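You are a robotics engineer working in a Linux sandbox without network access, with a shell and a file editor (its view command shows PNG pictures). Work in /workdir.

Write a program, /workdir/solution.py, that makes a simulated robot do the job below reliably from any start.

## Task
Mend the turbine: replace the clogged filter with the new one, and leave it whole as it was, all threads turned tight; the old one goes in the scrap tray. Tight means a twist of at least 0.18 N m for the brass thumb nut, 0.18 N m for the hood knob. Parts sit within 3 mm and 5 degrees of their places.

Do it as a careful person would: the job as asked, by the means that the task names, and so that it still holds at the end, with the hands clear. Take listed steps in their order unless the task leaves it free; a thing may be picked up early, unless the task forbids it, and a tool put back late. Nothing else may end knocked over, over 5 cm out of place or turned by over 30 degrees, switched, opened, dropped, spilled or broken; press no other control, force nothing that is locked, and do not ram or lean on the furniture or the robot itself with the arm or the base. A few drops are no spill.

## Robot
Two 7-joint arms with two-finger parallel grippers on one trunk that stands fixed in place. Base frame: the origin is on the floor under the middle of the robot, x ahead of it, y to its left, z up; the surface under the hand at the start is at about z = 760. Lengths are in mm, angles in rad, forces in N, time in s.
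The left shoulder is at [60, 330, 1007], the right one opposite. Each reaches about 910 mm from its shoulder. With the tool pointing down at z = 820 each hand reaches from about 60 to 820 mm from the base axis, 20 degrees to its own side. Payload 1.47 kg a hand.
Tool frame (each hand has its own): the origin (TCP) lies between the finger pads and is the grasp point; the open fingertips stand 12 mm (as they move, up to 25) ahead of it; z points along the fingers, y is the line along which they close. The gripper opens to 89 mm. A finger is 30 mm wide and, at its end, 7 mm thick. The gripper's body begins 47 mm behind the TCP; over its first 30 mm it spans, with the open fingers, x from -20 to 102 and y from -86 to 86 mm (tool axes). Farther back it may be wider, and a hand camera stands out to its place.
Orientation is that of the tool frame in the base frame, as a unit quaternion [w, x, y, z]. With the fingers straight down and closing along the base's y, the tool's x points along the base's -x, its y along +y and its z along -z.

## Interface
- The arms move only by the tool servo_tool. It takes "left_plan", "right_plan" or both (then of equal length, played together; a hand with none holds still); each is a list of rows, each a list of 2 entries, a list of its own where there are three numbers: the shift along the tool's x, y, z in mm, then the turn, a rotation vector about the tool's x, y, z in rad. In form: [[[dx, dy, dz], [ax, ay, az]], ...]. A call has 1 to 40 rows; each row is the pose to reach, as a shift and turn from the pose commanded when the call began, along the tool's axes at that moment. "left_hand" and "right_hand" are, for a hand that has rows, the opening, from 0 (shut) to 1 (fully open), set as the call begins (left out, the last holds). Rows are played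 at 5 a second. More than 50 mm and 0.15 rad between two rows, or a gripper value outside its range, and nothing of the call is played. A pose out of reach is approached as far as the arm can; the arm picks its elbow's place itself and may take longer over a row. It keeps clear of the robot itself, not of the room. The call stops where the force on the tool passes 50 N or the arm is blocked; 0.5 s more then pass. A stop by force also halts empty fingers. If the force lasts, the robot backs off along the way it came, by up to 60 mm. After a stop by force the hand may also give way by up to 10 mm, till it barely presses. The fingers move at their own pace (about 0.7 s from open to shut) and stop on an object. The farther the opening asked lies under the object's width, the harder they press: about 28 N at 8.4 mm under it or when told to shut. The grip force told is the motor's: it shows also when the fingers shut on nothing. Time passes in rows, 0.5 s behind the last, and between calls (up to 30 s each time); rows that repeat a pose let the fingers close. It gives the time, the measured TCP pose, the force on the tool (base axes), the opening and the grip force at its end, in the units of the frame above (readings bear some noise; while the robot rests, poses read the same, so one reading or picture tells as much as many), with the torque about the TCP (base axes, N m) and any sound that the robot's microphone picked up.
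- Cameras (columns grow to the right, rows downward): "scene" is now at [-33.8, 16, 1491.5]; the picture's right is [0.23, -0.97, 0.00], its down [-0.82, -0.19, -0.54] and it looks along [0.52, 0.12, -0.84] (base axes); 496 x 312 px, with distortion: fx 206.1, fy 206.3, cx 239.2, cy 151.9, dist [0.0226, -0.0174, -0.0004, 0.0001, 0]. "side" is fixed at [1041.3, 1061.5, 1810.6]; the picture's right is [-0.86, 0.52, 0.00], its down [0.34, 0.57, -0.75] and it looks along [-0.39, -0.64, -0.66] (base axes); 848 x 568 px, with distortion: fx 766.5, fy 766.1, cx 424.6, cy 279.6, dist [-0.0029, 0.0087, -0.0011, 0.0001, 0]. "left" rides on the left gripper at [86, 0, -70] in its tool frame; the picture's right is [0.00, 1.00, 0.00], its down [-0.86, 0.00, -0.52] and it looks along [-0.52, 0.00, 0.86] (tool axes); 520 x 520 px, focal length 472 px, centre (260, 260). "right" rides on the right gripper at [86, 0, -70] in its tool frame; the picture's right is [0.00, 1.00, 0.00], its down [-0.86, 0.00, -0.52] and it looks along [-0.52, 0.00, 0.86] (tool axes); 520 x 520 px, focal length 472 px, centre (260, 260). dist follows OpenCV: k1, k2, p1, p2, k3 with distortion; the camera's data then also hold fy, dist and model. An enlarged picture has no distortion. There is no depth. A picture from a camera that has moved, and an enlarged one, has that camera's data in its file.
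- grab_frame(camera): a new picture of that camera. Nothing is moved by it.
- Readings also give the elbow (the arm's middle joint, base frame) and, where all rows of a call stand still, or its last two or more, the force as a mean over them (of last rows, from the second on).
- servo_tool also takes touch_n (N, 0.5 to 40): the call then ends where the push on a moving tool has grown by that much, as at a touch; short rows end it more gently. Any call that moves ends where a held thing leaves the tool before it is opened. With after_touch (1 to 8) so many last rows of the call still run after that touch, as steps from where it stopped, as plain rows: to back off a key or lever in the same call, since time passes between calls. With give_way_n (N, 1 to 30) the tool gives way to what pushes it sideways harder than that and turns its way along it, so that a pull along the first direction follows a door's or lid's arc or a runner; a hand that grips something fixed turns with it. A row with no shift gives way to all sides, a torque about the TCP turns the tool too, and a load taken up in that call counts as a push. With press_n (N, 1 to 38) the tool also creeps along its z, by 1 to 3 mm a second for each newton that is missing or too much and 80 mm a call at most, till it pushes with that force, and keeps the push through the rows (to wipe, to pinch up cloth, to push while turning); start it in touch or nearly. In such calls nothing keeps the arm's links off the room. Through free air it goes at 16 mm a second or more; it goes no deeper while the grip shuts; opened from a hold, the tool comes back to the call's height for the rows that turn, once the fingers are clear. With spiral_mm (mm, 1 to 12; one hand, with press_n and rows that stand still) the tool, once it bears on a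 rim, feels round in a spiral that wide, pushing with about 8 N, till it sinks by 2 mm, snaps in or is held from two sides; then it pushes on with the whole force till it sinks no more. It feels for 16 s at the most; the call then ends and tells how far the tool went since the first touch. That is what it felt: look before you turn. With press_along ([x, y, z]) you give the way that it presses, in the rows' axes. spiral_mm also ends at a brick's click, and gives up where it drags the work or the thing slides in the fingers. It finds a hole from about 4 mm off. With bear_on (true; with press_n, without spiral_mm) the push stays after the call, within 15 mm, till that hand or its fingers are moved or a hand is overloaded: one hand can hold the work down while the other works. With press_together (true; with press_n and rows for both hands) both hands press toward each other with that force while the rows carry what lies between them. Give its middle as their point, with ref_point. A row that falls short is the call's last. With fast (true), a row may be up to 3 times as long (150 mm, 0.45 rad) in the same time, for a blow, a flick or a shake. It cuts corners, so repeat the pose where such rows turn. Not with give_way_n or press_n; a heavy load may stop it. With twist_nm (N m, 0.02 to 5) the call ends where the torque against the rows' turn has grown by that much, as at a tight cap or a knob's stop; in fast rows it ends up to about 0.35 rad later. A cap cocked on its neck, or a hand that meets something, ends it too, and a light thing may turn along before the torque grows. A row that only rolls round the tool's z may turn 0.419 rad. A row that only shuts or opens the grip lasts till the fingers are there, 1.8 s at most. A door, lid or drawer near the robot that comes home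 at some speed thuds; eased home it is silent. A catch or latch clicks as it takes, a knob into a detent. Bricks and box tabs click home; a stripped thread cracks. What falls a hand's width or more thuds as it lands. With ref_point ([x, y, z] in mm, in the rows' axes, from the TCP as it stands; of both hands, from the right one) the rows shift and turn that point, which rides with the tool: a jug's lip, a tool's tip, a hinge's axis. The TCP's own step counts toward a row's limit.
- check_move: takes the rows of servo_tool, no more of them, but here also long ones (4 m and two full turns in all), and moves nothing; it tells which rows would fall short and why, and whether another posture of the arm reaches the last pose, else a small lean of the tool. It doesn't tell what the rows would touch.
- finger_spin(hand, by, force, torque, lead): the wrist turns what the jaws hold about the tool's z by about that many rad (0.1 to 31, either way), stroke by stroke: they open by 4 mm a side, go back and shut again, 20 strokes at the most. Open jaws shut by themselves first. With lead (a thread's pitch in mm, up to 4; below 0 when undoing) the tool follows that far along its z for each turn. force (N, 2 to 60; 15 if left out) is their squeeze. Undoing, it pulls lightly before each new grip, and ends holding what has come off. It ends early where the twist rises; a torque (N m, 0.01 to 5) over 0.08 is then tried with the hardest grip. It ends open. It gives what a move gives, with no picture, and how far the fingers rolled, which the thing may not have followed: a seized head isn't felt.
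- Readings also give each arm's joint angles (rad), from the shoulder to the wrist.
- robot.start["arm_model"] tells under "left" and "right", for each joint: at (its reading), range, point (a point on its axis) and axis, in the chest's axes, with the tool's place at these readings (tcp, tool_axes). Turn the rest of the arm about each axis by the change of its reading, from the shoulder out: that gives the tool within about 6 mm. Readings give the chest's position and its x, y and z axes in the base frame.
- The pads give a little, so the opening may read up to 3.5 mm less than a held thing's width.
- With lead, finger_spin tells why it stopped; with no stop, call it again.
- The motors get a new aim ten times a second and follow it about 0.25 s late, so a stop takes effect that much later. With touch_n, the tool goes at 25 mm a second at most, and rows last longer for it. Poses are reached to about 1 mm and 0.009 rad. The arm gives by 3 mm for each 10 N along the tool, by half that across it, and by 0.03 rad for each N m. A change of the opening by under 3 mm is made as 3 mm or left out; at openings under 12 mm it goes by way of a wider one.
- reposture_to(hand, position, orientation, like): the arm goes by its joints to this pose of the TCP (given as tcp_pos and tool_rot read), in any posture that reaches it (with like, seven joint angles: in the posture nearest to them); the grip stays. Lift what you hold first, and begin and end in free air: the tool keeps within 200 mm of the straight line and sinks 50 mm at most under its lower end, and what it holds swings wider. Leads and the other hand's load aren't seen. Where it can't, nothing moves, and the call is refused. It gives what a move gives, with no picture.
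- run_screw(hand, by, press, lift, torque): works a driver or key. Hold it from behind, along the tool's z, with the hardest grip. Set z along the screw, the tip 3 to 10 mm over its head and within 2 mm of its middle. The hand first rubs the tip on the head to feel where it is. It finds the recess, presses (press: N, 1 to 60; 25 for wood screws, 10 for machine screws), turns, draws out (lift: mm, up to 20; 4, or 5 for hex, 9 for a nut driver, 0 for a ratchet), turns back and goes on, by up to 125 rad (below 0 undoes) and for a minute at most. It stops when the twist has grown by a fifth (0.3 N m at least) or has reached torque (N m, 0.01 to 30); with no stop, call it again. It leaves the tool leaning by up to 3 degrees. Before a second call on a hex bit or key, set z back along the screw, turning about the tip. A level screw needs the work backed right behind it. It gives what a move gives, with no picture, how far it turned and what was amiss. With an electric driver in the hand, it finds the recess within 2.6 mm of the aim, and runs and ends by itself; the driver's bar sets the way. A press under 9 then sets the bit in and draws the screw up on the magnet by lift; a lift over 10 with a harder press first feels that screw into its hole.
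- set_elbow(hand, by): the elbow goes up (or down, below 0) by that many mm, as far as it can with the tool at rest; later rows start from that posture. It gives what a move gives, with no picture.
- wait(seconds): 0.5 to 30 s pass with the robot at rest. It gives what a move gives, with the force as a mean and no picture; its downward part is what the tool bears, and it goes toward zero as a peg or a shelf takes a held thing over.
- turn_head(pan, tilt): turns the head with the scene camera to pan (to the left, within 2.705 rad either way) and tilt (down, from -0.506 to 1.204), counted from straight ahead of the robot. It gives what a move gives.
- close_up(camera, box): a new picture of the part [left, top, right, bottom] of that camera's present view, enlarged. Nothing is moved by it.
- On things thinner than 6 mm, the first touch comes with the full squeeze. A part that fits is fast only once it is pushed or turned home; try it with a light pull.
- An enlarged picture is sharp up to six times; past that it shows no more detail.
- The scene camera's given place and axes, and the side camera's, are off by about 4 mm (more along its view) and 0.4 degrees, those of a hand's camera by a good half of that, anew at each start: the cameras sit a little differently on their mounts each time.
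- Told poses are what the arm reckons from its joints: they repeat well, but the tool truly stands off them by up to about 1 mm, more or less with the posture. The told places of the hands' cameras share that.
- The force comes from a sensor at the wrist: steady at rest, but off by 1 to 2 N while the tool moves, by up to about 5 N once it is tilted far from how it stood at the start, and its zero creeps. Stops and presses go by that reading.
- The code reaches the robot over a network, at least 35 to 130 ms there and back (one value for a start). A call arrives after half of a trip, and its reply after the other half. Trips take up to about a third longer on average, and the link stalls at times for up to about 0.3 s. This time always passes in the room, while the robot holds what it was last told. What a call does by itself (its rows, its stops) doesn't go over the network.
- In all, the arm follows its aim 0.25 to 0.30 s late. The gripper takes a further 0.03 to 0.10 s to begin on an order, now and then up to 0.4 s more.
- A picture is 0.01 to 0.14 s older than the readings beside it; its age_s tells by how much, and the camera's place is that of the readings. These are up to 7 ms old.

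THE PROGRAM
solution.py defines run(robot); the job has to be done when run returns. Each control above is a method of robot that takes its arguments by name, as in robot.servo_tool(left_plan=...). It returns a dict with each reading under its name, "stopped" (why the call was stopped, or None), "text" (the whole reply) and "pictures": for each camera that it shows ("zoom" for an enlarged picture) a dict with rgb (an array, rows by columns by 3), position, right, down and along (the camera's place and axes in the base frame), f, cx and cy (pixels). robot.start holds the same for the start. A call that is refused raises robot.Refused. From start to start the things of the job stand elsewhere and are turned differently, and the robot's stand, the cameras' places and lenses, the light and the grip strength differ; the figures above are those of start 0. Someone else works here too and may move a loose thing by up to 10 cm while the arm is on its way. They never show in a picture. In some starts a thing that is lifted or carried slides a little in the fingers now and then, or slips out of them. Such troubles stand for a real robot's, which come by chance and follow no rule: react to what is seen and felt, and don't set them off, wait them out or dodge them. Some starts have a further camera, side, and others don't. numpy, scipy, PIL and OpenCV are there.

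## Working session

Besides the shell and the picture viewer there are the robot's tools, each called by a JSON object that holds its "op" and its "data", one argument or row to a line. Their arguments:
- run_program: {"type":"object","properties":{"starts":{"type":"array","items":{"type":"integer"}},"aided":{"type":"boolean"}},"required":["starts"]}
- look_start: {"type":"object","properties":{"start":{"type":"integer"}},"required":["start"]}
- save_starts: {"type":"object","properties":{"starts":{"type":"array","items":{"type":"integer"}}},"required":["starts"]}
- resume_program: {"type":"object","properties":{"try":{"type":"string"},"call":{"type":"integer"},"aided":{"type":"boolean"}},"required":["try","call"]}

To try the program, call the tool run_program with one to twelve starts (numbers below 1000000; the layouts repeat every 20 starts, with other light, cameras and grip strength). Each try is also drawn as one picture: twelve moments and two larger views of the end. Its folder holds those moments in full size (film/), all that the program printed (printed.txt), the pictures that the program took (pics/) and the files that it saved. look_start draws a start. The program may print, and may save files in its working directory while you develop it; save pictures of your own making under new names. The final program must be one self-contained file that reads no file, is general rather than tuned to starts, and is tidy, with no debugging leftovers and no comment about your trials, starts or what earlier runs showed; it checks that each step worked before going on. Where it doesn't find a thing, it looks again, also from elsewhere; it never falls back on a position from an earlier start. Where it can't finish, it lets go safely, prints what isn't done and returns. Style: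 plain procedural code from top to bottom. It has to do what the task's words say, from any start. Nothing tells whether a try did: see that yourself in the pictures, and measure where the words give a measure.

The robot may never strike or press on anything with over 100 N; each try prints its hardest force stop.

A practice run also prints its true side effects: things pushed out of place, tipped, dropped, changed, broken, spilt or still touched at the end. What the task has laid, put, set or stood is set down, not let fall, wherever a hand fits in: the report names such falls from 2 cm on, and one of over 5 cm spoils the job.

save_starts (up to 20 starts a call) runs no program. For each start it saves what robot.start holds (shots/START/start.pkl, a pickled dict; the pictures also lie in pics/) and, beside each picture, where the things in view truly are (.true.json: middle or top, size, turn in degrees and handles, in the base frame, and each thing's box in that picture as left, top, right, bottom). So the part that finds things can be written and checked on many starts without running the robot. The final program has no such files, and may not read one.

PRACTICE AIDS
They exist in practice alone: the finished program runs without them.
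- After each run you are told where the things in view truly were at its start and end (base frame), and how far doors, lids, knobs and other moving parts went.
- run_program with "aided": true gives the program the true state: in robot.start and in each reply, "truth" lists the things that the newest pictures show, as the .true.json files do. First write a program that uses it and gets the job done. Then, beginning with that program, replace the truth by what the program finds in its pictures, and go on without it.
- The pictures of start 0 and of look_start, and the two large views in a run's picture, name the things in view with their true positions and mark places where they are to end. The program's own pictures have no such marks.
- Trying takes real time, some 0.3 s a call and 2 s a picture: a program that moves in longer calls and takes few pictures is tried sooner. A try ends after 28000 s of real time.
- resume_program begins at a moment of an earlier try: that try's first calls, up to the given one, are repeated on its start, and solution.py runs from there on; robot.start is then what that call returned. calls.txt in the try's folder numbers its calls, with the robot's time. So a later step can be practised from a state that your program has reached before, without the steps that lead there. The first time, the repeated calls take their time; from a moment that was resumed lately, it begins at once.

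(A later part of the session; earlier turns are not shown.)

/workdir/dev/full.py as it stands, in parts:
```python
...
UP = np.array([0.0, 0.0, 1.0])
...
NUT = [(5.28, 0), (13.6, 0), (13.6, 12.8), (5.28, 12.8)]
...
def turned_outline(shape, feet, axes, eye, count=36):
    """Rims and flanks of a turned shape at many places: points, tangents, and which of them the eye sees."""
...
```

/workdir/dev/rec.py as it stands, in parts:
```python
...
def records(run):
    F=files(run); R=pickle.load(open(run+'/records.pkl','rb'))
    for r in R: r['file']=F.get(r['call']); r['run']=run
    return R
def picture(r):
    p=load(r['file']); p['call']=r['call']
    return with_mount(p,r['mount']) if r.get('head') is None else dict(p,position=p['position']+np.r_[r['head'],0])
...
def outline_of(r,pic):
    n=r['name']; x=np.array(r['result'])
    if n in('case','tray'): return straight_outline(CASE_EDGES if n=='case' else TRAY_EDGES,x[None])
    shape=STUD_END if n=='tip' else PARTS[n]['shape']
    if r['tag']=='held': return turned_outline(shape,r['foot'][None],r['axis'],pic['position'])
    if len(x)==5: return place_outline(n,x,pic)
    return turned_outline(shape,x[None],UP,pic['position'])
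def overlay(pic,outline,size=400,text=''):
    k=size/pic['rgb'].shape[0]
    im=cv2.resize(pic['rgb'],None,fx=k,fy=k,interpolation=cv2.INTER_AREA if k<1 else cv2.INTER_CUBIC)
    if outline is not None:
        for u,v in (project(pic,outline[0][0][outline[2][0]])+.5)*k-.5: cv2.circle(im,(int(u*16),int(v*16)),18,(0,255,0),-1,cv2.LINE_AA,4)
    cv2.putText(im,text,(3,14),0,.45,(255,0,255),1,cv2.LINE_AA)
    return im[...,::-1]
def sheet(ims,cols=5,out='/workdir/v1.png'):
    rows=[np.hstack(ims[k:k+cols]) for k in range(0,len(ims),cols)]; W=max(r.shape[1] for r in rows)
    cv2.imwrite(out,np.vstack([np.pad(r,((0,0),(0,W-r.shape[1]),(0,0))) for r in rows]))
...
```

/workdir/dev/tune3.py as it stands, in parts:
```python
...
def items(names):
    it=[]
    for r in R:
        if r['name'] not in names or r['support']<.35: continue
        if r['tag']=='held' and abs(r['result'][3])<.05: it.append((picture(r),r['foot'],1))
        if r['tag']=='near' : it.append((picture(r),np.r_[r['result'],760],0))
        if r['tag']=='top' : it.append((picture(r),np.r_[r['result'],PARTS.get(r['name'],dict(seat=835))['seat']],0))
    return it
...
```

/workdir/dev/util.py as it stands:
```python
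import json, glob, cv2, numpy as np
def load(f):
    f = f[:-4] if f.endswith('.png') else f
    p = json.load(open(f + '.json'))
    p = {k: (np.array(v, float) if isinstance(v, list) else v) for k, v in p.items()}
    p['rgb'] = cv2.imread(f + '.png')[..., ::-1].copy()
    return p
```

```bash
cd /workdir; L=runs/068_start5103/log.txt; sed -n '/grip pose nut/,$p' $L | grep -v -E ' tilt [0-9.]+ \[' | cut -c1-260 | head -110
```

```text
#348 1065s grip pose nut [438.11  85.88 786.5   -2.37   0.    -0.  ] (array([ 0. ,  0. , 20.1]), np.float64(0.0)) room 24.81
   #349 1068s servo  [437.7, 85.6, 825.1] j -1.2 -0.9 1.7 2.2 1.0 1.1 -1.9 F [-0.2, -0.3, -0.2] Tz 0.0 w 40.8  
   #350 1070s servo {'touch_n': 10.0} [437.9, 85.7, 810.5] j -1.3 -0.8 1.8 2.2 1.0 1.0 -2.5 F [-0.1, -0.3, -0.2] Tz 0.01 w 40.8  
   #351 1072s servo {'touch_n': 4.0} [438.4, 85.6, 786.3] j -1.3 -0.8 1.8 2.2 1.0 1.0 -2.5 F [0.1, -0.3, -0.1] Tz 0.0 w 40.8  
   #352 1074s servo  [438.5, 85.6, 786.4] j -1.3 -0.8 1.8 2.2 1.0 1.0 -2.5 F [0.1, -0.3, 0.1] Tz 0.0 w 28.0  
   #353 1075s servo  [437.7, 85.5, 804.3] j -1.3 -0.8 1.8 2.2 1.0 1.0 -2.5 F [-0.2, -0.5, -1.1] Tz 0.0 w 28.0  
   #354 1083s servo  [573.3, -78.9, 984.8] j -1.9 -1.1 1.6 0.9 1.2 1.8 2.0 F [-0.2, 0.0, -0.8] Tz 0.0 w 28.0  
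#355 1083s check case pic 355 [573.95 -78.78  -0.  ] support 0.73 
#356 1083s held nut pic 356 [ 2.15  0.07 -1.96 -0.01] support 0.8 
   #357 1085s servo  [573.6, -81.2, 971.7] j -1.9 -1.2 1.6 1.0 1.2 1.8 2.0 F [-0.1, -0.2, -1.0] Tz 0.01 w 28.0  
   #358 1090s servo {'touch_n': 3.0} [574.4, -81.0, 933.6] j -1.9 -1.2 1.6 1.1 1.2 1.7 1.9 F [0.3, -0.5, 0.0] Tz 0.0 w 28.0 stopped in row 21 (left hand): the force on the tool changed by as much as was asked; the commanded pose now lies on the 
#358 1090s touch nut True dz 2.04 [0.77 0.  ]
   #359 1097s servo {'press_n': 8.0, 'spiral_mm': 3.0} [574.3, -80.8, 933.1] j -1.8 -1.2 1.6 1.1 1.2 1.7 1.9 F [-0.3, 0.1, 0.4] Tz 0.0 w 28.0 stopped in row 1 (left hand): it sank and bears again, or is held from two sides; the commanded pose is now the measur
   #360 1098s servo  [574.3, -80.7, 933.1] j -1.8 -1.2 1.6 1.1 1.2 1.7 1.9 F [0.8, -0.5, -2.5] Tz -0.02 w 28.0  
   #361 1099s servo {'touch_n': 3.0} [574.3, -80.7, 933.1] j -1.8 -1.2 1.6 1.1 1.2 1.7 1.9 F [0.5, 0.0, -0.2] Tz -0.03 w 28.0 stopped in row 4 (left hand): the force on the tool changed by as much as was asked; the commanded pose now lies on the  
#361 1099s touch nut True dz 1.54 [0.67 0.3 ]
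   #362 1108s servo {'press_n': 4.0, 'twist_nm': 0.25} [575.0, -80.1, 931.8] j -1.9 -1.0 2.1 1.1 0.8 1.5 -2.8 F [-4.2, -0.3, 2.8] Tz 0.02 w 27.6  
   #363 1110s servo {'touch_n': 5.0} [575.0, -80.1, 931.8] j -1.9 -1.0 2.1 1.1 0.8 1.5 -2.8 F [-1.8, -2.0, -0.8] Tz -0.02 w 27.6 stopped in row 8 (left hand): the force on the tool changed by as much as was asked; the commanded pose now lies on the  
   #364 1111s servo  [575.0, -80.1, 931.8] j -1.9 -1.0 2.1 1.1 0.8 1.5 -2.8 F [-4.8, -1.3, -0.5] Tz -0.01 w 27.6  
   #365 1112s servo  [575.1, -80.0, 931.8] j -1.9 -1.0 2.1 1.1 0.8 1.5 -2.8 F [-0.3, -0.3, -0.8] Tz 0.0 w 40.0  
   #366 1118s servo  [574.7, -78.7, 932.2] j -1.9 -1.2 1.7 1.1 1.2 1.7 1.1 F [-0.2, -0.3, -0.6] Tz 0.0 w 40.0  
   #367 1182s finge {'by': 31, 'force': 15, 'torque': 0.3, 'lead': 1.25} [574.6, -80.3, 928.9] j -1.9 -0.9 2.1 1.1 0.8 1.5 -2.8 F [-0.2, -0.1, -0.6] Tz 0.0 w 41.6  {'fingers rolled': 19.722, 'strokes': 7}
   #368 1189s servo  [573.4, -79.2, 928.2] j -1.9 -1.2 1.7 1.1 1.2 1.7 1.1 F [-0.3, -0.2, -0.3] Tz -0.01 w 41.6  
   #369 1269s finge {'by': 31, 'force': 15, 'torque': 0.3, 'lead': 1.25} [574.3, -80.6, 925.2] j -1.9 -1.1 1.8 1.1 1.0 1.6 -0.4 F [-0.2, -0.4, -0.2] Tz 0.0 w 41.2 the twist at the wrist rose to the torque asked for {'fingers rolled': 18.919, 'strokes': 9}
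   #370 1281s finge {'by': 1.0, 'force': 15, 'torque': 0.35, 'lead': 1.25} [574.4, -80.4, 925.2] j -1.9 -1.1 1.8 1.1 1.0 1.6 -0.4 F [-0.1, -0.3, -0.4] Tz -0.01 w 41.2 the twist at the wrist rose to the torque asked for {'fingers rolled': 0.0, 'strokes': 2}
#370 1281s tight nut dz 0.7
   #371 1282s servo  [574.4, -80.5, 925.2] j -1.9 -1.1 1.8 1.1 1.0 1.6 -0.4 F [0.1, -0.4, -0.2] Tz -0.01 w 55.2  
   #372 1284s servo {'touch_n': 8.0} [574.7, -80.5, 950.1] j -1.9 -1.1 1.8 1.0 1.0 1.7 -0.4 F [0.1, -0.2, -0.9] Tz 0.0 w 55.2  
   #373 1285s servo  [574.8, -80.6, 949.9] j -1.9 -1.1 1.8 1.0 1.0 1.7 -0.4 F [0.5, -0.4, -0.3] Tz 0.0 w 88.8  
   #374 1287s servo  [572.9, -79.2, 1045.3] j -2.2 -1.0 1.9 0.5 1.0 1.9 -0.2 F [-0.3, -0.4, -0.1] Tz 0.0 w 88.8  
#375 1287s case case pic 375 [575.07 -80.28  -0.  ] support 0.78 
   #376 1289s servo  [575.3, -80.2, 994.5] j -2.0 -1.0 1.8 0.9 1.0 1.7 -0.3 F [0.0, -0.2, -0.4] Tz 0.0 w 88.8  
#377 1289s tip tip pic 377 [573.46 -78.89 942.  ] support 0.47 
   #378 1291s servo  [573.6, -79.0, 995.3] j -2.0 -1.0 1.8 0.9 1.0 1.7 -0.4 F [-0.2, -0.4, -0.4] Tz 0.0 w 88.8  
#379 1291s top nut pic 379 [574.87 -80.3  901.25] support 0.66 
#379 1291s SETBACK the nut is not in its seat
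   #380 1292s servo  [573.6, -79.0, 995.2] j -2.0 -1.0 1.8 0.9 1.0 1.7 -0.4 F [-0.1, -0.3, -0.3] Tz 0.0 w 88.8  
   #381 1294s servo {'touch_n': 8.0} [573.6, -78.4, 1019.6] j -2.0 -1.0 1.8 0.8 1.0 1.8 -0.3 F [-0.2, -0.2, -0.6] Tz 0.0 w 88.8  
   #382 1294s servo  [573.6, -78.5, 1019.6] j -2.0 -1.0 1.8 0.8 1.0 1.8 -0.3 F [0.0, -0.2, -0.7] Tz -0.01 w 88.8  
   #383 1296s servo  [573.2, -78.9, 1044.9] j -2.2 -1.0 1.9 0.5 1.0 1.9 -0.2 F [-0.3, -0.2, -0.5] Tz 0.0 w 88.8  
#384 1296s case case pic 384 [575.53 -80.39  -0.  ] support 0.78 
   #385 1298s servo  [575.5, -80.5, 994.8] j -2.0 -1.0 1.8 0.8 1.0 1.7 -0.3 F [0.4, -0.4, -0.1] Tz 0.0 w 88.8  
#386 1298s tip tip pic 386 [573.38 -78.84 942.  ] support 0.48 
   #387 1300s servo  [573.5, -78.6, 995.0] j -2.0 -1.0 1.8 0.9 1.0 1.7 -0.4 F [0.2, -0.3, -0.4] Tz -0.01 w 88.8  
#388 1300s top nut pic 388 [574.98 -80.4  901.44] support 0.66 
#389 1300s watch knob pic 389 [ 436.46 -142.69  768.5     0.      0.  ] support 0.74 
#390 1300s watch hood pic 390 [ 459.55 -227.27  809.5     0.      0.  ] support 0.69 
#391 1300s watch old filter pic 391 [ 588.31 -272.18  786.5     0.      0.  ] support 0.78 
   #392 1302s servo  [573.5, -78.7, 995.0] j -2.0 -1.0 1.8 0.9 1.0 1.7 -0.4 F [0.0, -0.1, -0.1] Tz 0.0 w 41.2  
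   #393 1305s servo  [574.5, -80.3, 977.2] j -2.0 -1.0 2.0 0.9 0.9 1.6 -1.9 F [-0.2, -0.4, -0.4] Tz 0.0 w 41.2  
   #394 1309s servo {'touch_n': 4.0} [575.2, -80.1, 927.9] j -1.9 -1.0 2.0 1.1 0.9 1.5 -2.0 F [0.1, -0.5, 0.0] Tz 0.0 w 41.2  
   #395 1310s servo  [574.8, -79.8, 927.5] j -1.9 -1.0 2.0 1.1 0.9 1.5 -2.0 F [-1.1, 0.2, -0.1] Tz 0.07 w 28.0  
   #396 1312s servo {'touch_n': 5.0} [574.8, -79.8, 927.5] j -1.9 -1.0 2.0 1.1 0.9 1.5 -2.0 F [-1.4, 0.1, -0.1] Tz 0.11 w 28.0 stopped in row 5 (left hand): the force on the tool changed by as much as was asked; the commanded pose now lies on the  
   #397 1312s servo  [574.8, -79.8, 927.5] j -1.9 -1.0 2.0 1.1 0.9 1.5 -2.0 F [1.1, -0.9, -0.3] Tz 0.0 w 28.0  
   #398 1334s finge {'by': -3, 'force': 15, 'torque': 0.45, 'lead': -1.25} [575.3, -80.4, 928.1] j -1.9 -1.2 1.7 1.0 1.1 1.7 0.6 F [0.1, -0.4, -0.2] Tz 0.0 w 42.0  {'fingers rolled': -3.002, 'strokes': 3}
   #399 1398s finge {'by': -31, 'force': 15, 'torque': 0.08, 'lead': -1.25} [574.3, -80.3, 931.1] j -1.9 -1.2 1.7 1.0 1.2 1.7 2.7 F [0.2, -0.3, -0.5] Tz 0.01 w 41.2  {'fingers rolled': -14.661, 'strokes': 6}
   #400 1473s finge {'by': -31, 'force': 15, 'torque': 0.08, 'lead': -1.25} [574.9, -80.5, 934.2] j -1.9 -1.2 1.7 1.0 1.2 1.7 2.7 F [-0.1, -0.3, -0.5] Tz 0.0 w 41.2  {'fingers rolled': -15.708, 'strokes': 6}
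   #401 1549s finge {'by': -31, 'force': 15, 'torque': 0.08, 'lead': -1.25} [573.9, -80.2, 937.6] j -1.9 -1.2 1.7 1.0 1.2 1.7 2.7 F [0.0, -0.5, -0.2] Tz 0.01 w 41.2  {'fingers rolled': -15.708, 'strokes': 6}
   #402 1569s finge {'by': -31, 'force': 15, 'torque': 0.08, 'lead': -1.25} [573.7, -80.1, 937.8] j -1.9 -1.0 1.9 1.1 1.0 1.6 -0.3 F [-0.5, 0.0, 0.2] Tz 0.0 w 40.8 the twist at the wrist rose to the torque asked for {'fingers rolled': -0.017, 'strokes': 2}
   #403 1570s servo  [573.4, -78.2, 937.8] j -1.9 -1.0 1.9 1.1 0.9 1.6 -0.4 F [0.2, -0.2, -0.1] Tz 0.0 w 40.8  
   #404 1571s servo  [573.0, -79.1, 938.3] j -1.9 -1.0 1.9 1.1 0.9 1.6 -0.4 F [-1.5, -2.2, 0.1] Tz -0.01 w 26.8  
   #405 1573s servo {'twist_nm': 0.15} [574.6, -78.6, 938.0] j -1.9 -1.0 2.0 1.1 0.8 1.5 -1.5 F [2.6, -2.1, 0.0] Tz 0.03 w 26.8  
   #406 1574s servo  [574.6, -78.6, 938.0] j -1.9 -1.0 2.0 1.1 0.8 1.5 -1.5 F [2.4, -1.6, -1.2] Tz 0.03 w 26.8  
   #407 1579s servo {'twist_nm': 0.45} [573.5, -81.3, 940.3] j -1.9 -1.1 1.8 1.0 1.1 1.6 1.1 F [-0.5, -3.5, -0.6] Tz 0.0 w 26.8  
   #408 1582s servo {'touch_n': 5.0} [573.6, -79.9, 949.4] j -1.9 -1.1 1.8 1.0 1.1 1.7 1.1 F [-0.1, -3.0, -2.0] Tz 0.0 w 26.8  
   #409 1584s servo {'touch_n': 10.0} [573.7, -79.1, 981.5] j -1.9 -1.1 1.8 0.9 1.1 1.7 1.1 F [-0.1, -0.7, -1.0] Tz 0.0 w 26.8  
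   #410 1587s servo  [573.1, -79.3, 985.2] j -1.9 -1.1 1.7 0.9 1.1 1.8 2.0 F [-0.2, -0.2, -0.9] Tz 0.01 w 26.8  
#411 1587s check case pic 411 [574.13 -78.65   0.  ] support 0.67 
#412 1587s held nut pic 412 [ 3.21 -0.23  3.16 -0.01] support 0.78 
   #413 1589s servo  [573.4, -81.8, 976.9] j -1.9 -1.1 1.7 0.9 1.1 1.8 2.0 F [-0.1, -0.3, -0.9] Tz 0.0 w 26.8  
   #414 1594s servo {'touch_n': 3.0} [574.7, -82.1, 938.3] j -1.9 -1.2 1.7 1.0 1.2 1.7 2.0 F [0.1, 0.0, -0.2] Tz 0.02 w 26.8 stopped in row 22 (left hand): the force on the tool changed by as much as was asked; the commanded pose now lies on the 
#414 1594s touch nut True dz 1.62 [ 0.61 -0.22]
   #415 1602s servo {'press_n': 4.0, 'twist_nm': 0.25} [576.1, -80.1, 937.5] j -2.0 -0.9 2.2 1.1 0.7 1.4 -2.7 F [1.3, -2.6, 3.0] Tz 0.04 w 26.4  
   #416 1604s servo {'touch_n': 5.0} [576.1, -80.1, 937.5] j -2.0 -0.9 2.2 1.1 0.7 1.4 -2.7 F [1.6, -2.5, -0.4] Tz 0.03 w 26.4 stopped in row 7 (left hand): the force on the tool changed by as much as was asked; the commanded pose now lies on the  
   #417 1605s servo  [576.1, -80.1, 937.5] j -2.0 -0.9 2.2 1.1 0.7 1.4 -2.7 F [2.3, -3.4, -0.3] Tz 0.0 w 26.4  
   #418 1607s servo  [576.1, -80.1, 937.5] j -2.0 -0.9 2.2 1.1 0.7 1.4 -2.7 F [-0.1, -0.3, -0.1] Tz 0.01 w 39.2  
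   #419 1613s servo  [573.8, -78.0, 932.2] j -1.9 -1.1 1.7 1.1 1.1 1.6 1.1 F [0.0, -0.5, 0.1] Tz 0.01 w 39.2  
   #420 1678s finge {'by': 31, 'force': 15, 'torque': 0.3, 'lead': 1.25} [573.5, -80.0, 929.0] j -1.9 -0.9 2.1 1.1 0.8 1.4 -2.8 F [0.2, 0.0, -0.3] Tz 0.01 w 41.6  {'fingers rolled': 19.722, 'strokes': 7}
   #421 1684s servo  [573.2, -79.1, 928.3] j -1.9 -1.2 1.7 1.1 1.2 1.7 1.1 F [0.1, 0.0, -0.4] Tz 0.01 w 41.6  
   #422 1756s finge {'by': 31, 'force': 15, 'torque': 0.3, 'lead': 1.25} [574.2, -80.1, 926.4] j -1.9 -1.1 1.9 1.1 1.0 1.5 -1.3 F [0.2, -0.4, -0.3] Tz 0.01 w 42.0 the twist at the wrist rose to the torque asked for {'fingers rolled': 18.919, 'strokes': 8}
   #423 1768s finge {'by': 1.0, 'force': 15, 'torque': 0.35, 'lead': 1.25} [574.3, -79.7, 926.3] j -1.9 -1.1 1.9 1.1 0.9 1.5 -1.4 F [0.1, 0.0, -0.4] Tz 0.01 w 41.2 the twist at the wrist rose to the torque asked for {'fingers rolled': 0.017, 'strokes': 2}
#423 1768s tight nut dz 1.8
   #424 1769s servo  [574.3, -79.7, 926.3] j -1.9 -1.1 1.9 1.1 0.9 1.5 -1.4 F [0.2, -0.1, -0.5] Tz 0.01 w 55.2  
   #425 1770s servo {'touch_n': 8.0} [574.0, -79.6, 951.1] j -1.9 -1.0 1.9 1.0 0.9 1.6 -1.4 F [-0.1, -0.6, -0.4] Tz 0.01 w 55.2  
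   #426 1772s servo  [574.0, -79.8, 951.3] j -1.9 -1.0 1.9 1.0 0.9 1.6 -1.4 F [0.0, -0.5, -0.4] Tz 0.01 w 88.8  
   #427 1774s servo  [573.4, -78.8, 1045.2] j -2.2 -1.0 1.9 0.5 1.0 1.9 -0.2 F [-0.2, -0.2, -0.1] Tz 0.0 w 88.8  
#428 1774s case case pic 428 [575.07 -80.34  -0.  ] support 0.78 
   #429 1777s servo  [574.8, -80.3, 995.1] j -2.0 -1.0 1.8 0.9 1.0 1.7 -0.4 F [0.0, 0.2, -0.2] Tz 0.01 w 88.8  
#430 1777s tip tip pic 430 [573.57 -78.78 942.  ] support 0.47 
   #431 1778s servo  [573.6, -78.9, 995.2] j -2.0 -1.0 1.8 0.9 1.0 1.7 -0.4 F [-0.2, -0.2, -0.6] Tz 0.02 w 88.8  
#432 1778s top nut pic 432 [575.23 -80.   900.97] support 0.65 
#432 1778s SETBACK the nut is not in its seat
   #433 1780s servo  [573.6, -78.9, 995.1] j -2.0 -1.0 1.8 0.9 1.0 1.7 -0.4 F [0.0, -0.3, -0.8] Tz 0.01 w 88.8  
   #434 1781s servo {'touch_n': 8.0} [573.9, -79.0, 1019.8] j -2.1 -1.0 1.8 0.7 1.0 1.8 -0.3 F [-0.1, -0.1, -0.5] Tz 0.0 w 88.8  
   #435 1782s servo  [573.9, -79.0, 1019.6] j -2.1 -1.0 1.8 0.7 1.0 1.8 -0.3 F [-0.3, -0.4, -0.3] Tz 0.0 w 88.8  
   #436 1784s servo  [573.8, -78.9, 1044.9] j -2.2 -1.0 1.9 0.4 1.0 1.9 -0.2 F [0.1, -0.6, -0.4] Tz 0.01 w 88.8  
#437 1784s case case pic 437 [575.26 -80.28  -0.  ] support 0.78 
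   #438 1786s servo  [574.9, -80.0, 994.7] j -2.0 -1.1 1.8 0.8 1.1 1.8 -0.4 F [-0.1, -0.2, -0.2] Tz 0.01 w 88.8  
#439 1786s tip tip pic 439 [573.33 -79.   942.  ] support 0.47 
   #440 1787s servo  [573.6, -79.2, 995.1] j -2.0 -1.1 1.8 0.9 1.1 1.8 -0.4 F [0.0, -0.3, -0.5] Tz 0.01 w 88.8  
#441 1787s top nut pic 441 [575.08 -80.19 901.19] support 0.65 
#442 1787s watch knob pic 442 [ 436.46 -142.69  768.5     0.      0.  ] support 0.75 
#443 1787s watch hood pic 443 [ 459.55 -227.27  809.5     0.      0.  ] support 0.69 
#444 1787s watch old filter pic 444 [ 588.31 -272.18  786.5     0.      0.  ] support 0.78 
   #445 1790s servo  [573.6, -79.2, 995.0] j -2.0 -1.1 1.8 0.9 1.1 1.8 -0.4 F [0.5, -0.7, -0.2] Tz 0.01 w 41.6  
   #446 1793s servo  [575.1, -80.1, 976.8] j -2.0 -1.0 1.9 0.9 0.9 1.7 -1.9 F [0.2, -0.5, 0.1] Tz 0.01 w 41.6  
   #447 1797s servo {'touch_n': 4.0} [574.9, -80.2, 927.6] j -1.9 -1.1 1.9 1.1 1.0 1.6 -2.0 F [0.0, -0.2, -0.6] Tz 0.02 w 41.6  
   #448 1798s servo  [574.8, -79.9, 927.8] j -1.9 -1.1 1.9 1.1 1.0 1.6 -2.0 F [-2.3, 1.0, 0.8] Tz -0.08 w 26.8  
   #449 1799s servo {'touch_n': 5.0} [574.7, -79.9, 927.8] j -1.9 -1.1 1.9 1.1 1.0 1.6 -2.0 F [0.8, -0.1, -0.7] Tz -0.13 w 26.8 stopped in row 5 (left hand): the force on the tool changed by as much as was asked; the commanded pose now lies on the  
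   #450 1800s servo  [574.7, -79.9, 927.8] j -1.9 -1.1 1.9 1.1 1.0 1.6 -2.0 F [-1.6, 0.4, -0.4] Tz -0.06 w 26.8  
```

```bash
cd /workdir; L=runs/068_start5127/log.txt; sed -n 216,226p $L | cut -c1-260; ls runs/068_start5127/pics | sed -n '60,100p' | tr '\n' ' '; L=runs/068_start5117/log.txt; grep -B8 SETBACK $L | cut -c1-250
```

```text
#181 729s grip pose old filter [445.14  70.57 818.5   -1.59   0.    -0.  ] (array([ 0.,  0., 36.]), np.float64(0.0)) room 7.42
   #182 733s servo  [448.4, 71.8, 870.5] j 1.2 0.4 -0.5 1.8 0.2 1.0 2.2 F [-0.4, -0.2, -0.3] Tz 0.0 w 70.1  
   #183 736s servo {'touch_n': 10.0} [445.9, 70.4, 842.1] j 1.2 0.5 -0.5 1.8 0.3 0.9 2.2 F [-0.6, -0.4, -0.5] Tz 0.0 w 70.1  
   #184 738s servo {'touch_n': 4.0} [445.5, 71.1, 818.7] j 1.2 0.5 -0.4 1.9 0.3 0.8 2.2 F [-0.4, -0.3, -0.5] Tz 0.0 w 70.1  
   #185 740s servo  [445.4, 71.1, 818.6] j 1.2 0.5 -0.4 1.9 0.3 0.8 2.2 F [-0.7, -0.4, -0.6] Tz 0.0 w 54.7  
   #186 741s servo  [445.9, 70.5, 836.6] j 1.2 0.5 -0.5 1.8 0.3 0.9 2.2 F [-0.1, -0.4, -0.9] Tz -0.01 w 54.7  
   #187 745s servo  [540.5, -172.2, 945.1] j 0.8 0.2 -0.5 1.9 0.1 1.1 0.6 F [0.4, -0.3, -0.1] Tz -0.02 w 0.0 stopped in row 19 (right hand): the held thing left the tool; the commanded pose is now the measured one 
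#187 745s SETBACK the old filter slipped from the fingers
   #188 746s servo  [541.0, -172.3, 944.8] j 0.8 0.2 -0.5 1.9 0.1 1.1 0.6 F [-0.3, -0.5, -0.4] Tz -0.01 w 69.1  
   #189 748s servo {'touch_n': 8.0} [540.2, -172.1, 970.1] j 0.8 0.1 -0.5 1.9 0.1 1.1 0.6 F [-0.5, -0.4, -0.7] Tz -0.01 w 69.1  
   #190 753s servo  [270.5, -518.5, 1200.4] j 0.5 -0.8 -0.6 1.8 -0.4 2.0 0.6 F [-0.1, -0.4, -0.8] Tz -0.01 w 69.1  
080_zoom.png 081_zoom.json 081_zoom.png 082_zoom.json 082_zoom.png 090_zoom.json 090_zoom.png 098_left.json 098_left.png 100_zoom.json 100_zoom.png 102_zoom.json 102_zoom.png 103_zoom.json 103_zoom.png 104_zoom.json 104_zoom.png 105_zoom.json 105_zoom.png 129_zoom.json 129_zoom.png 136_left.json 136_left.png 138_zoom.json 138_zoom.png 140_zoom.json 140_zoom.png 141_zoom.json 141_zoom.png 142_zoom.json 142_zoom.png 143_zoom.json 143_zoom.png 144_zoom.json 144_zoom.png 152_zoom.json 152_zoom.png 159_left.json 159_left.png 161_zoom.json 161_zoom.png #219 753s other old filter pic 219 [ 464.85 -136.79  782.5     0.      0.  ] support 0.1 
   #220 771s servo {'touch_n': 10.0} [399.8, 16.1, 868.6] j 0.4 0.1 0.4 2.2 -0.1 0.8 -1.2 F [0.1, 0.7, -0.2] Tz 0.03 w 88.4  
#221 771s       tilt 0.0 [399.39  14.72   0.     0.  ] 0.72
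#221 771s near plate pic 221 [399.39  14.72 767.     0.     0.  ] support 0.72 
#221 771s grip pose plate [399.39  14.72 789.    -3.15  -0.    -0.  ] (array([ 0.,  0., 22.]), np.float64(0.0)) room 29.36
   #222 773s servo  [399.8, 16.1, 868.7] j 0.4 0.1 0.4 2.2 -0.1 0.8 -1.2 F [0.0, 0.8, -0.1] Tz 0.04 w 37.3  
   #223 777s servo {'touch_n': 10.0} [399.0, 15.0, 812.9] j 0.3 0.2 0.5 2.3 -0.2 0.7 -2.3 F [0.1, 0.4, -0.5] Tz 0.04 w 37.3  
   #224 779s servo {'touch_n': 4.0} [399.0, 14.2, 798.1] j 0.3 0.3 0.4 2.3 -0.2 0.6 -2.2 F [0.1, 0.8, 0.1] Tz 0.04 w 37.3 stopped in row 8 (left hand): the force on the tool changed by as much as was asked; the commanded pose now lies on the  
#224 779s SETBACK the fingers did not get round the plate
```

```bash
cd /workdir; cat > /tmp/seat.py <<'EOF'
import glob,pickle,numpy as np,re
np.set_printoptions(suppress=True,precision=1,linewidth=200)
seat={'old filter':839,'new filter':839,'plate':884,'nut':898,'hood':835,'knob':934}
D={k:[] for k in seat}
for run in sorted(glob.glob('runs/0[4-6]*')):
    if int(run[5:8])<48: continue
    try: R=pickle.load(open(run+'/records.pkl','rb'))
    except Exception: continue
    if 'INJECTED' in open(run+'/log.txt').read(): continue
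    for r in R:
        if r['tag']=='top' and r['support']>.36:
            d=r['result']-np.r_[r['stud'],seat[r['name']]]
            D[r['name']].append((np.linalg.norm(d),d,run[5:],r['call'],r['support']))
for k,v in D.items():
    v.sort(key=lambda a:-a[0]); a=np.array([x[1] for x in v])
    print(k,len(v),'mean',a.mean(0),'med',np.median(a,0),'pct norm',np.percentile([x[0] for x in v],[50,90,99]))
    for x in v[:14]: print('    %.1f'%x[0],*x[1:4],'%.2f'%x[4])
EOF
python3 /tmp/seat.py; sed -n '/^def fit_upright/,/^def fit_floating/p' src/b_see.py
```

```text
old filter 62 mean [ 0.  -0.  -0.1] med [ 0.   0.  -0.1] pct norm [0.4 0.7 1.6]
    2.0 [0.8 0.8 1.6] 054_start166 135 0.70
    1.4 [-0.8 -0.6 -1. ] 053_start5025 126 0.67
    1.1 [-1.   0.2 -0.4] 054_start178 138 0.68
    0.9 [-0.2 -0.6 -0.7] 054_start162 135 0.69
    0.8 [-0.4 -0.6 -0.5] 048_start157 125 0.71
    0.8 [ 0.  -0.8  0.2] 053_start5018 128 0.68
    0.7 [ 0.7 -0.1  0.2] 048_start136 128 0.69
    0.7 [0.5 0.1 0.5] 055_start192 135 0.71
    0.6 [ 0.3  0.  -0.6] 048_start142 126 0.71
    0.6 [ 0.6  0.  -0.3] 053_start5062 151 0.70
    0.6 [-0.4 -0.5 -0.1] 068_start5124 139 0.68
    0.6 [ 0.4  0.4 -0.3] 054_start167 153 0.70
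    0.6 [-0.3 -0.2 -0.5] 068_start5131 176 0.69
    0.6 [-0.4 -0.4  0.2] 055_start198 135 0.68
new filter 59 mean [0.2 0.  0.1] med [0.2 0.  0. ] pct norm [0.5 0.9 2.6]
    3.0 [1.6 1.2 2.2] 054_start166 195 0.71
    2.3 [ 0.9 -0.9  1.9] 068_start5103 284 0.69
    2.2 [ 0.8 -1.3  1.6] 068_start5103 312 0.69
    1.1 [0.9 0.5 0.5] 054_start175 188 0.69
    1.1 [ 1.  -0.1  0.4] 068_start5151 246 0.69
    1.1 [-0.3 -0.1 -1. ] 053_start5025 170 0.70
    0.9 [0.8 0.4 0.3] 055_start192 189 0.71
    0.8 [0.6 0.6 0.3] 055_start183 192 0.67
    0.8 [0.4 0.7 0.3] 048_start133 183 0.69
    0.8 [0.8 0.  0.3] 048_start124 168 0.69
    0.8 [ 0.8  0.2 -0.2] 048_start136 172 0.71
    0.8 [ 0.5 -0.3  0.6] 055_start197 189 0.71
    0.8 [ 0.2  0.5 -0.6] 053_start5062 195 0.71
    0.7 [ 0.4 -0.6 -0.1] 068_start5118 194 0.70
plate 123 mean [-0.1 -0.1 -0.6] med [-0.2 -0.1 -0.6] pct norm [0.8 1.4 2.1]
    2.3 [-1.2 -0.6 -1.8] 053_start5025 107 0.56
    2.1 [-0.9 -1.  -1.7] 053_start5017 199 0.56
    1.9 [1.3 0.8 1.1] 054_start166 228 0.59
    1.8 [-0.6 -0.8 -1.5] 054_start161 114 0.61
    1.6 [-1.1  0.1 -1.2] 068_start5124 224 0.58
    1.6 [ 0.1 -0.2 -1.6] 054_start161 220 0.59
    1.6 [-0.1  0.6 -1.4] 068_start5104 224 0.55
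    1.5 [-0.4  0.5 -1.4] 068_start5151 113 0.57
    1.5 [-0.4 -0.6 -1.3] 055_start181 114 0.61
    1.5 [-0.2 -1.1 -1. ] 048_start160 199 0.53
    1.4 [-0.2 -0.6 -1.3] 053_start5025 195 0.57
    1.4 [-0.5  0.1 -1.3] 068_start5118 118 0.60
    1.4 [ 0.9 -0.7  0.8] 048_start124 192 0.53
    1.3 [-0.2  0.6 -1.2] 068_start5107 113 0.58
nut 128 mean [0.7 0.1 2.4] med [0.6 0.2 2.4] pct norm [2.5 3.4 9.9]
    11.9 [ 1.5 -1.2 11.7] 068_start5103 530 0.61
    9.9 [0.5 0.4 9.9] 053_start5045 102 0.64
    9.7 [0.3 0.2 9.7] 053_start5062 106 0.66
    4.5 [ 1.8 -1.7  3.8] 068_start5103 490 0.65
    4.2 [ 1.7 -1.4  3.5] 068_start5103 571 0.65
    4.1 [ 1.6 -1.6  3.4] 068_start5103 388 0.66
    4.1 [ 1.8 -1.4  3.4] 068_start5103 562 0.65
    4.1 [ 2.  -1.3  3.3] 068_start5103 481 0.66
    3.9 [ 1.4 -1.4  3.4] 068_start5103 618 0.66
    3.8 [ 1.8 -1.2  3.2] 068_start5103 441 0.65
    3.8 [ 1.4 -1.4  3.2] 068_start5103 379 0.66
    3.6 [ 1.7 -1.2  3. ] 068_start5103 432 0.65
    3.4 [0.6 0.5 3.3] 053_start5072 82 0.69
    3.4 [0.8 0.7 3.2] 055_start183 87 0.67
hood 117 mean [ 0.2 -0.  -0.1] med [ 0.2 -0.1 -0.1] pct norm [0.4 0.7 1.1]
    1.1 [ 1.1 -0.2 -0.2] 055_start198 284 0.56
    1.1 [0.9 0.4 0.2] 054_start174 283 0.57
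    1.1 [0.9 0.5 0.3] 053_start5017 258 0.52
    1.0 [ 0.9 -0.1 -0.4] 048_start138 258 0.55
    0.9 [ 0.8 -0.3 -0.4] 055_start181 281 0.54
    0.9 [ 0.8 -0.2  0.4] 048_start157 266 0.50
    0.9 [ 0.9  0.2 -0.1] 068_start5123 411 0.55
    0.9 [-0.6  0.6  0.1] 054_start167 299 0.54
    0.8 [ 0.6 -0.5  0.2] 068_start5117 66 0.54
    0.8 [ 0.6 -0.4 -0.2] 068_start5117 327 0.54
    0.8 [-0.3 -0.1 -0.7] 053_start5018 64 0.55
    0.8 [ 0.   0.  -0.8] 068_start5111 66 0.57
    0.7 [ 0.6  0.3 -0.2] 055_start196 307 0.56
    0.7 [ 0.  -0.6 -0.4] 055_start188 292 0.55
knob 117 mean [ 0. -0.  0.] med [0. 0. 0.] pct norm [0.2 0.4 0.6]
    0.7 [-0.3 -0.6 -0. ] 068_start5111 40 0.69
    0.6 [ 0.1 -0.5  0.3] 068_start5123 445 0.67
    0.6 [ 0.3 -0.4 -0.3] 048_start142 303 0.69
    0.6 [-0.2  0.5 -0. ] 054_start178 320 0.66
    0.6 [-0.4 -0.4 -0. ] 054_start161 40 0.69
    0.6 [ 0.2  0.3 -0.5] 054_start164 40 0.68
    0.5 [-0.4 -0.3  0. ] 054_start163 40 0.70
    0.5 [ 0.3 -0.2  0.3] 055_start184 40 0.68
    0.4 [-0.3 -0.3 -0.2] 053_start5031 286 0.66
    0.4 [ 0.1  0.3 -0.2] 054_start164 355 0.68
    0.4 [ 0.  -0.4  0.1] 068_start5104 321 0.68
    0.4 [ 0.2  0.3 -0.1] 053_start5031 40 0.64
    0.4 [-0.3  0.1 -0.2] 048_start157 298 0.68
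    0.4 [0.3 0.1 0.2] 055_start192 315 0.71
def fit_upright(pic, shape, near, span, rise=0.0):
    """The foot of an upright turned shape, up to span beside near and up to rise over or under it."""
    step = min(span / 4, radius_of(shape) / 7)
    return fit(pic, lambda feet: turned_outline(shape, feet, UP, pic['position']), near, (span, span, rise), step)


def fit_floating(pic, shape, near, span):
```

View /workdir/runs/068_start5103/pics/087_zoom.png

```text
The path /workdir/runs/068_start5103/pics/087_zoom.png does not exist. Please provide a valid path.
```

```bash
cd /workdir; cat dev/rec.py; cat dev/tune4.py | head -60; sed -n '/^def turned_outline/,/^def fit_upright/p' src/b_see.py src/a_head.py | head -190; grep -h -E "touch nut|set down nut|held nut|tight nut" runs/05[3-5]*/log.txt runs/068*/log.txt | awk '/touch nut/{t+=$7;n++; if($7>2)b++} /set down nut/{for(i=1;i<=NF;i++) if($i=="dz"){s+=$(i+1);m++}} /tight nut/{u+=$6;k++} END{print "touch",t/n,n,b,"set",s/m,m,"tight",u/k}'
```

```text
import sys, os, glob, pickle
sys.path.insert(0,'/workdir/dev')
cwd=os.getcwd(); os.chdir('/tmp')
from full import *
import full
os.chdir(cwd)
from util import load
def files(run):
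    calls=[int(l.split()[0]) for l in open(run+'/calls.txt') if l.split()[-1] in('grab_frame','close_up')]
    fs=sorted((f for f in glob.glob(run+'/pics/*.png') if not os.path.basename(f).startswith('000_')),key=lambda f:int(os.path.basename(f).split('_')[0]))
    return dict(zip(calls[len(calls)-len(fs):],fs))
def records(run):
    F=files(run); R=pickle.load(open(run+'/records.pkl','rb'))
    for r in R: r['file']=F.get(r['call']); r['run']=run
    return R
def picture(r):
    p=load(r['file']); p['call']=r['call']
    return with_mount(p,r['mount']) if r.get('head') is None else dict(p,position=p['position']+np.r_[r['head'],0])
def restore(run,call):
    snap,m=pickle.load(open(run+'/snap.pkl','rb')); S.clear(); S.update(snap[call],map=m,reading=dict(clock=0)); S.setdefault('worker',S.get('hand')); S.setdefault('blocked',[])
def place_outline(name,x,pic):
    sh=PARTS[name]['shape']; a=axis_of(x); return turned_outline(sh,(x[:3]-a*height_of(sh)/2)[None],a,pic['position'])
def outline_of(r,pic):
    n=r['name']; x=np.array(r['result'])
    if n in('case','tray'): return straight_outline(CASE_EDGES if n=='case' else TRAY_EDGES,x[None])
    shape=STUD_END if n=='tip' else PARTS[n]['shape']
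    if r['tag']=='held': return turned_outline(shape,r['foot'][None],r['axis'],pic['position'])
    if len(x)==5: return place_outline(n,x,pic)
    return turned_outline(shape,x[None],UP,pic['position'])
def overlay(pic,outline,size=400,text=''):
    k=size/pic['rgb'].shape[0]
    im=cv2.resize(pic['rgb'],None,fx=k,fy=k,interpolation=cv2.INTER_AREA if k<1 else cv2.INTER_CUBIC)
    if outline is not None:
        for u,v in (project(pic,outline[0][0][outline[2][0]])+.5)*k-.5: cv2.circle(im,(int(u*16),int(v*16)),18,(0,255,0),-1,cv2.LINE_AA,4)
    cv2.putText(im,text,(3,14),0,.45,(255,0,255),1,cv2.LINE_AA)
    return im[...,::-1]
def sheet(ims,cols=5,out='/workdir/v1.png'):
    rows=[np.hstack(ims[k:k+cols]) for k in range(0,len(ims),cols)]; W=max(r.shape[1] for r in rows)
    cv2.imwrite(out,np.vstack([np.pad(r,((0,0),(0,W-r.shape[1]),(0,0))) for r in rows]))
if __name__=='__main__':
    # rec.py size cols run:call,call ...
    ims=[]
    for a in sys.argv[3:]:
        run,cs=a.split(':'); run=glob.glob('/workdir/runs/'+run)[0]; F=files(run)
        R={r['call']:r for r in records(run)} if os.path.exists(run+'/records.pkl') else {}
        for c in map(int,cs.split(',')):
            if c in R:
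                p=picture(R[c]); ims.append(overlay(p,outline_of(R[c],p),int(sys.argv[1]),'%s #%d %s %.2f'%(run.split('start')[1],c,R[c]['tag'],R[c]['support'])))
            else: ims.append(overlay(load(F[c]),None,int(sys.argv[1]),'%s #%d'%(run.split('start')[1],c)))
    sheet(ims,int(sys.argv[2]))
exec(open('dev/tune3.py').read().split('ims=[]')[0])
p,feet,a=tune(items(['old filter','new filter']),lambda q:[(q[0],q[6]),(q[1],q[6]),(q[1],q[2]),(q[1],q[3]),(q[4],45),(q[5],45),(q[0],q[7])],[15.8,27.9,42,43.6,27.4,16.3,1.4,43.6],reaches=(.3,.25,.2,.2))
sheet(a[:8],4)
def turned_outline(shape, feet, axes, eye, count=36):
    """Rims and flanks of a turned shape at many places: points, tangents, and which of them the eye sees."""
    corners = np.array(shape, float)
    bore = max(corners[0, 0], corners[-1, 0])
    sides = np.roll(corners, -1, 0) - corners
    axes = np.broadcast_to(axes, feet.shape)
    high = ((eye - feet) * axes).sum(1, keepdims=True)
    toward = eye - feet - high * axes
    far = np.linalg.norm(toward, axis=1, keepdims=True) + 1e-6
    curves = []
    for (radius, level), after, before in zip(corners, sides, np.roll(sides, 1, 0)):
        angle = (np.arange(count) + 0.5) * 2 * np.pi / count
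        faces = [side[1] * (far * np.cos(angle) - radius) > side[0] * (high - level) for side in (after, before)]
        if radius <= bore:
            seen = faces[0 if level == corners[0, 1] else 1] & (radius > 0)
        elif before[0] * after[1] > before[1] * after[0]:
            seen = faces[0] | faces[1]
        else:
            seen = faces[0] & faces[1]
        curves.append(np.broadcast_arrays(angle, radius, level, seen, False))
        if abs(after[0]) < 0.5 and after[1] > 5:
            dots = count // 4 if abs(axes[:, 2]).min() > 0.85 else int(count * after[1] / height_of(shape))
            angle = np.arccos(np.minimum(radius / far, 1)) * np.repeat([-1, 1], dots)
            along = np.tile(np.arange(dots) + 0.5, 2) / dots
            curves.append(np.broadcast_arrays(angle, radius + after[0] * along, level + after[1] * along,
                                              far > radius, True))
    columns = [np.hstack(column) for column in zip(*curves)]
    angle, radius, level, seen, flank = (column[:, columns[3].any(0)] for column in columns)
    x, y = radius * np.cos(angle), radius * np.sin(angle)
    mouth = corners[:, 1].argmin()  # the corners up to this one lie in a hollow
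    hollow = np.isin(radius, corners[:mouth + 1, 0]) & (mouth > 0)
    seen &= ~hollow | (high < 0)
    for disc_radius, disc_level in corners[corners[:, 0] > bore]:
        share = (disc_level - level) / (high - level + 1e-9)
        beside = np.hypot(x + share * (far - x), y - share * y) > disc_radius - 0.1
        seen &= np.where(hollow, ~beside, beside | (radius == bore)) | (share <= 0) | (share > 1)
    basis = np.stack([toward / far, np.cross(axes, toward / far), axes], 1)
    tangents = np.stack([-y / radius * ~flank, x / radius * ~flank, flank], -1)
    return feet[:, None] + np.stack([x, y, level], -1) @ basis, tangents @ basis, seen


def straight_outline(edges, places, count=24):
    """The same for a chain of straight edges at many places (x, y, turn)."""
    corners = np.array(edges, float)
    ways = np.diff(corners, axis=0)
    points = (corners[:-1, None] + ways[:, None] * ((np.arange(count) + 0.5) / count)[:, None]).reshape(-1, 3)
    tangents = np.repeat(ways / np.linalg.norm(ways, axis=1, keepdims=True), count, 0)
    turns = Rotation.from_rotvec(-places[:, 2:] * UP).as_matrix()
    return points @ turns + (places * [1, 1, 0])[:, None], tangents @ turns, np.ones((len(places), len(points)), bool)


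# ---------------------------------------------------------------- fitting outlines to pictures

def project(pic, points):
    offset = np.asarray(points, float) - pic['position']
    scale = pic['f'] / np.maximum(offset @ pic['along'], 1.0)
    return np.stack([pic['cx'] - 0.5 + scale * (offset @ pic['right']),
                     pic['cy'] - 0.5 + scale * (offset @ pic['down'])], -1)


def sample(image, pixels):
    pixels = pixels.astype(np.float32)
    return cv2.remap(image, pixels[..., 0], pixels[..., 1], cv2.INTER_LINEAR)


def log_colour(pic):
    return np.log(cv2.GaussianBlur(pic['rgb'].astype(np.float32), (0, 0), 1.3) + 12)


def tints(pic):
    """How blue, how red and how brassy each pixel is."""
    red, green, blue = np.moveaxis(log_colour(pic), -1, 0)
    return dict(blue=blue - red, red=np.minimum(red - green, red + blue - 2 * green),
                brass=np.minimum(red, green) - blue)


def colour_mask(pic, colour):
    masks = {name: tint > (0.18 if name == 'red' else 0.3) for name, tint in tints(pic).items()}
    masks['grey'] = ~np.any(list(masks.values()), 0)
    return masks[colour].astype(np.float32)


def coloured_patch(pic, colour, level, size):
    """The middle of the square before the robot, at this level, that has most of this colour."""
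    cells, tint = grid([500, 0, level], (400, 500, 0), 5.0).reshape(161, -1, 3), tints(pic)[colour]
    plan = sample(np.clip(tint - np.median(tint), 0, 0.5), project(pic, cells))
    mean = cv2.blur(plan, (size // 5, size // 5), borderType=cv2.BORDER_CONSTANT)
    return cells.reshape(-1, 3)[mean.argmax(), :2]


def edge_field(pic, blur):
    """For each pixel the doubled direction of its edge, as a vector whose length tells how clear the edge is."""
    key = ('edges', round(2 * np.log2(max(blur, 1.0))))
    if key not in pic:
        blur = 2 ** (key[1] / 2)
        smooth = cv2.GaussianBlur(16 * np.sqrt(pic['rgb'].astype(np.float32) + 4), (0, 0), blur)
        du, dv = (cv2.Sobel(smooth, -1, *order) * blur / 8 for order in ((1, 0), (0, 1)))
        uu, vv, uv = (du * du).mean(2), (dv * dv).mean(2), (du * dv).mean(2)
        strength = np.sqrt(uu + vv)
        gain = (0.6 + 0.4 * strength / (strength + 12)) / (uu + vv + 1)
        pic[key] = np.dstack([(uu - vv) * gain, 2 * uv * gain]).astype(np.float32)
    return pic[key]


def edge_support(pic, outline, blur):
    """For each outline, about the share of it that lies along edges of the picture."""
    points, tangents, seen = outline
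    pixels = project(pic, points)
    du, dv = np.moveaxis(project(pic, points + 0.2 * tangents) - pixels, -1, 0)
    shown = seen & (pixels > 1).all(-1) & (pixels < np.subtract(pic['rgb'].shape[1::-1], 2)).all(-1)
    field = sample(edge_field(pic, blur), pixels)
    length = np.hypot(du, dv) + 1e-6
    match = (field[..., 0] * (dv * dv - du * du) - field[..., 1] * 2 * du * dv) / length
    return (match * shown).sum(1) / np.maximum((length * shown).sum(1), 0.7 * (length * seen).sum(1) + 1e-6)


def fit(pic, model, centre, span, step, weight=None):
    """Search the model's parameters from coarse to fine; return the best ones and their support.

    The weight, if given, tells beforehand how plausible each guess is."""
    step = np.broadcast_to(step, len(centre)).astype(float)
    depth = np.linalg.norm(model(np.array([centre], float))[0][0].mean(0) - pic['position'])
    guesses = grid(centre, span, step)
    while True:
        support = weight(guesses) if weight else np.ones(len(guesses))
        pixels = step[0] * pic['f'] / depth
        plausible = np.flatnonzero(support)
        for first in range(0, len(plausible), 1500):
            batch = plausible[first:first + 1500]
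            support[batch] *= edge_support(pic, model(guesses[batch]), pixels / 2)
        best = guesses[np.argsort(-support)[:60]]
        if pixels < 0.5:
            return best[0], support.max()
        step = step / 2
        neighbours = best[:, None] + grid(0, step * (np.asarray(span) > 0), step)
        guesses = np.unique(neighbours.reshape(-1, len(step)).round(6), axis=0)


def fit_upright(pic, shape, near, span, rise=0.0):
touch 0.435536 56 5 set 0.938 45 tight 0.764706
```

```bash
cd /workdir; ls runs/068_start5103/pics | grep -E '^(08[4-9]|37[5-9]|38[0-9])' | tr '\n' ' '
```

```text
086_zoom.json 086_zoom.png 375_zoom.json 375_zoom.png 376_zoom.json 376_zoom.png 377_zoom.json 377_zoom.png 380_left.json 380_left.png 382_zoom.json 382_zoom.png 
```

```bash
cd /workdir; cat > /tmp/nutv.py <<'EOF'
import sys; sys.path.insert(0,'/workdir/dev')
from rec import *
ims=[]
for run in ['068_start5103','068_start5104','055_start183','053_start5072']:
    r=[r for r in records('/workdir/runs/'+run) if r['tag']=='top' and r['name']=='nut'][0]
    p=picture(r)
    ims.append(overlay(p,outline_of(r,p),480,run+' fit'))
    ims.append(overlay(p,turned_outline(NUT,np.r_[r['stud'],898][None],UP,p['position']),480,'at seat'))
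sheet(ims,4)
EOF
python3 /tmp/nutv.py; cat dev/tune3.py
```

```text
from tune2 import *
R=records('runs/019_start40')+records('runs/019_start44')
def items(names):
    it=[]
    for r in R:
        if r['name'] not in names or r['support']<.35: continue
        if r['tag']=='held' and abs(r['result'][3])<.05: it.append((picture(r),r['foot'],1))
        if r['tag']=='near' : it.append((picture(r),np.r_[r['result'],760],0))
        if r['tag']=='top' : it.append((picture(r),np.r_[r['result'],PARTS.get(r['name'],dict(seat=835))['seat']],0))
    return it
ims=[]
p,feet,a=tune(items(['plate']),lambda q:[(q[0],0),(q[1],0),(q[1],q[2]),(q[3],q[2]+.001),(q[3],q[4]),(q[0],q[4])],[4.4,27.6,2.6,11.8,14]); ims+=a[2:6]
p,feet,a=tune(items(['old filter','new filter']),lambda q:[(q[0],0),(q[1],0),(q[2],q[3]),(q[0],q[3])],[15.5,27.5,27.5,45]); ims+=a[3:7]
p,feet,a=tune(items(['nut']),lambda q:[(q[0],0),(q[3],0),(q[1],q[2]),(q[0],q[2])],[5.25,13.5,13,13.5]); ims+=a[1:3]
p,feet,a=tune(items(['hood']),lambda q:[(q[0],0),(q[6],0),(q[1],q[2]),(q[3],q[2]+.01),(q[3],q[4]),(q[5],99),(q[0],99)],[3.7,37.1,84.2,19.8,96.8,18.9,37.5]); ims+=a[2:4]
sheet(ims,4)
```

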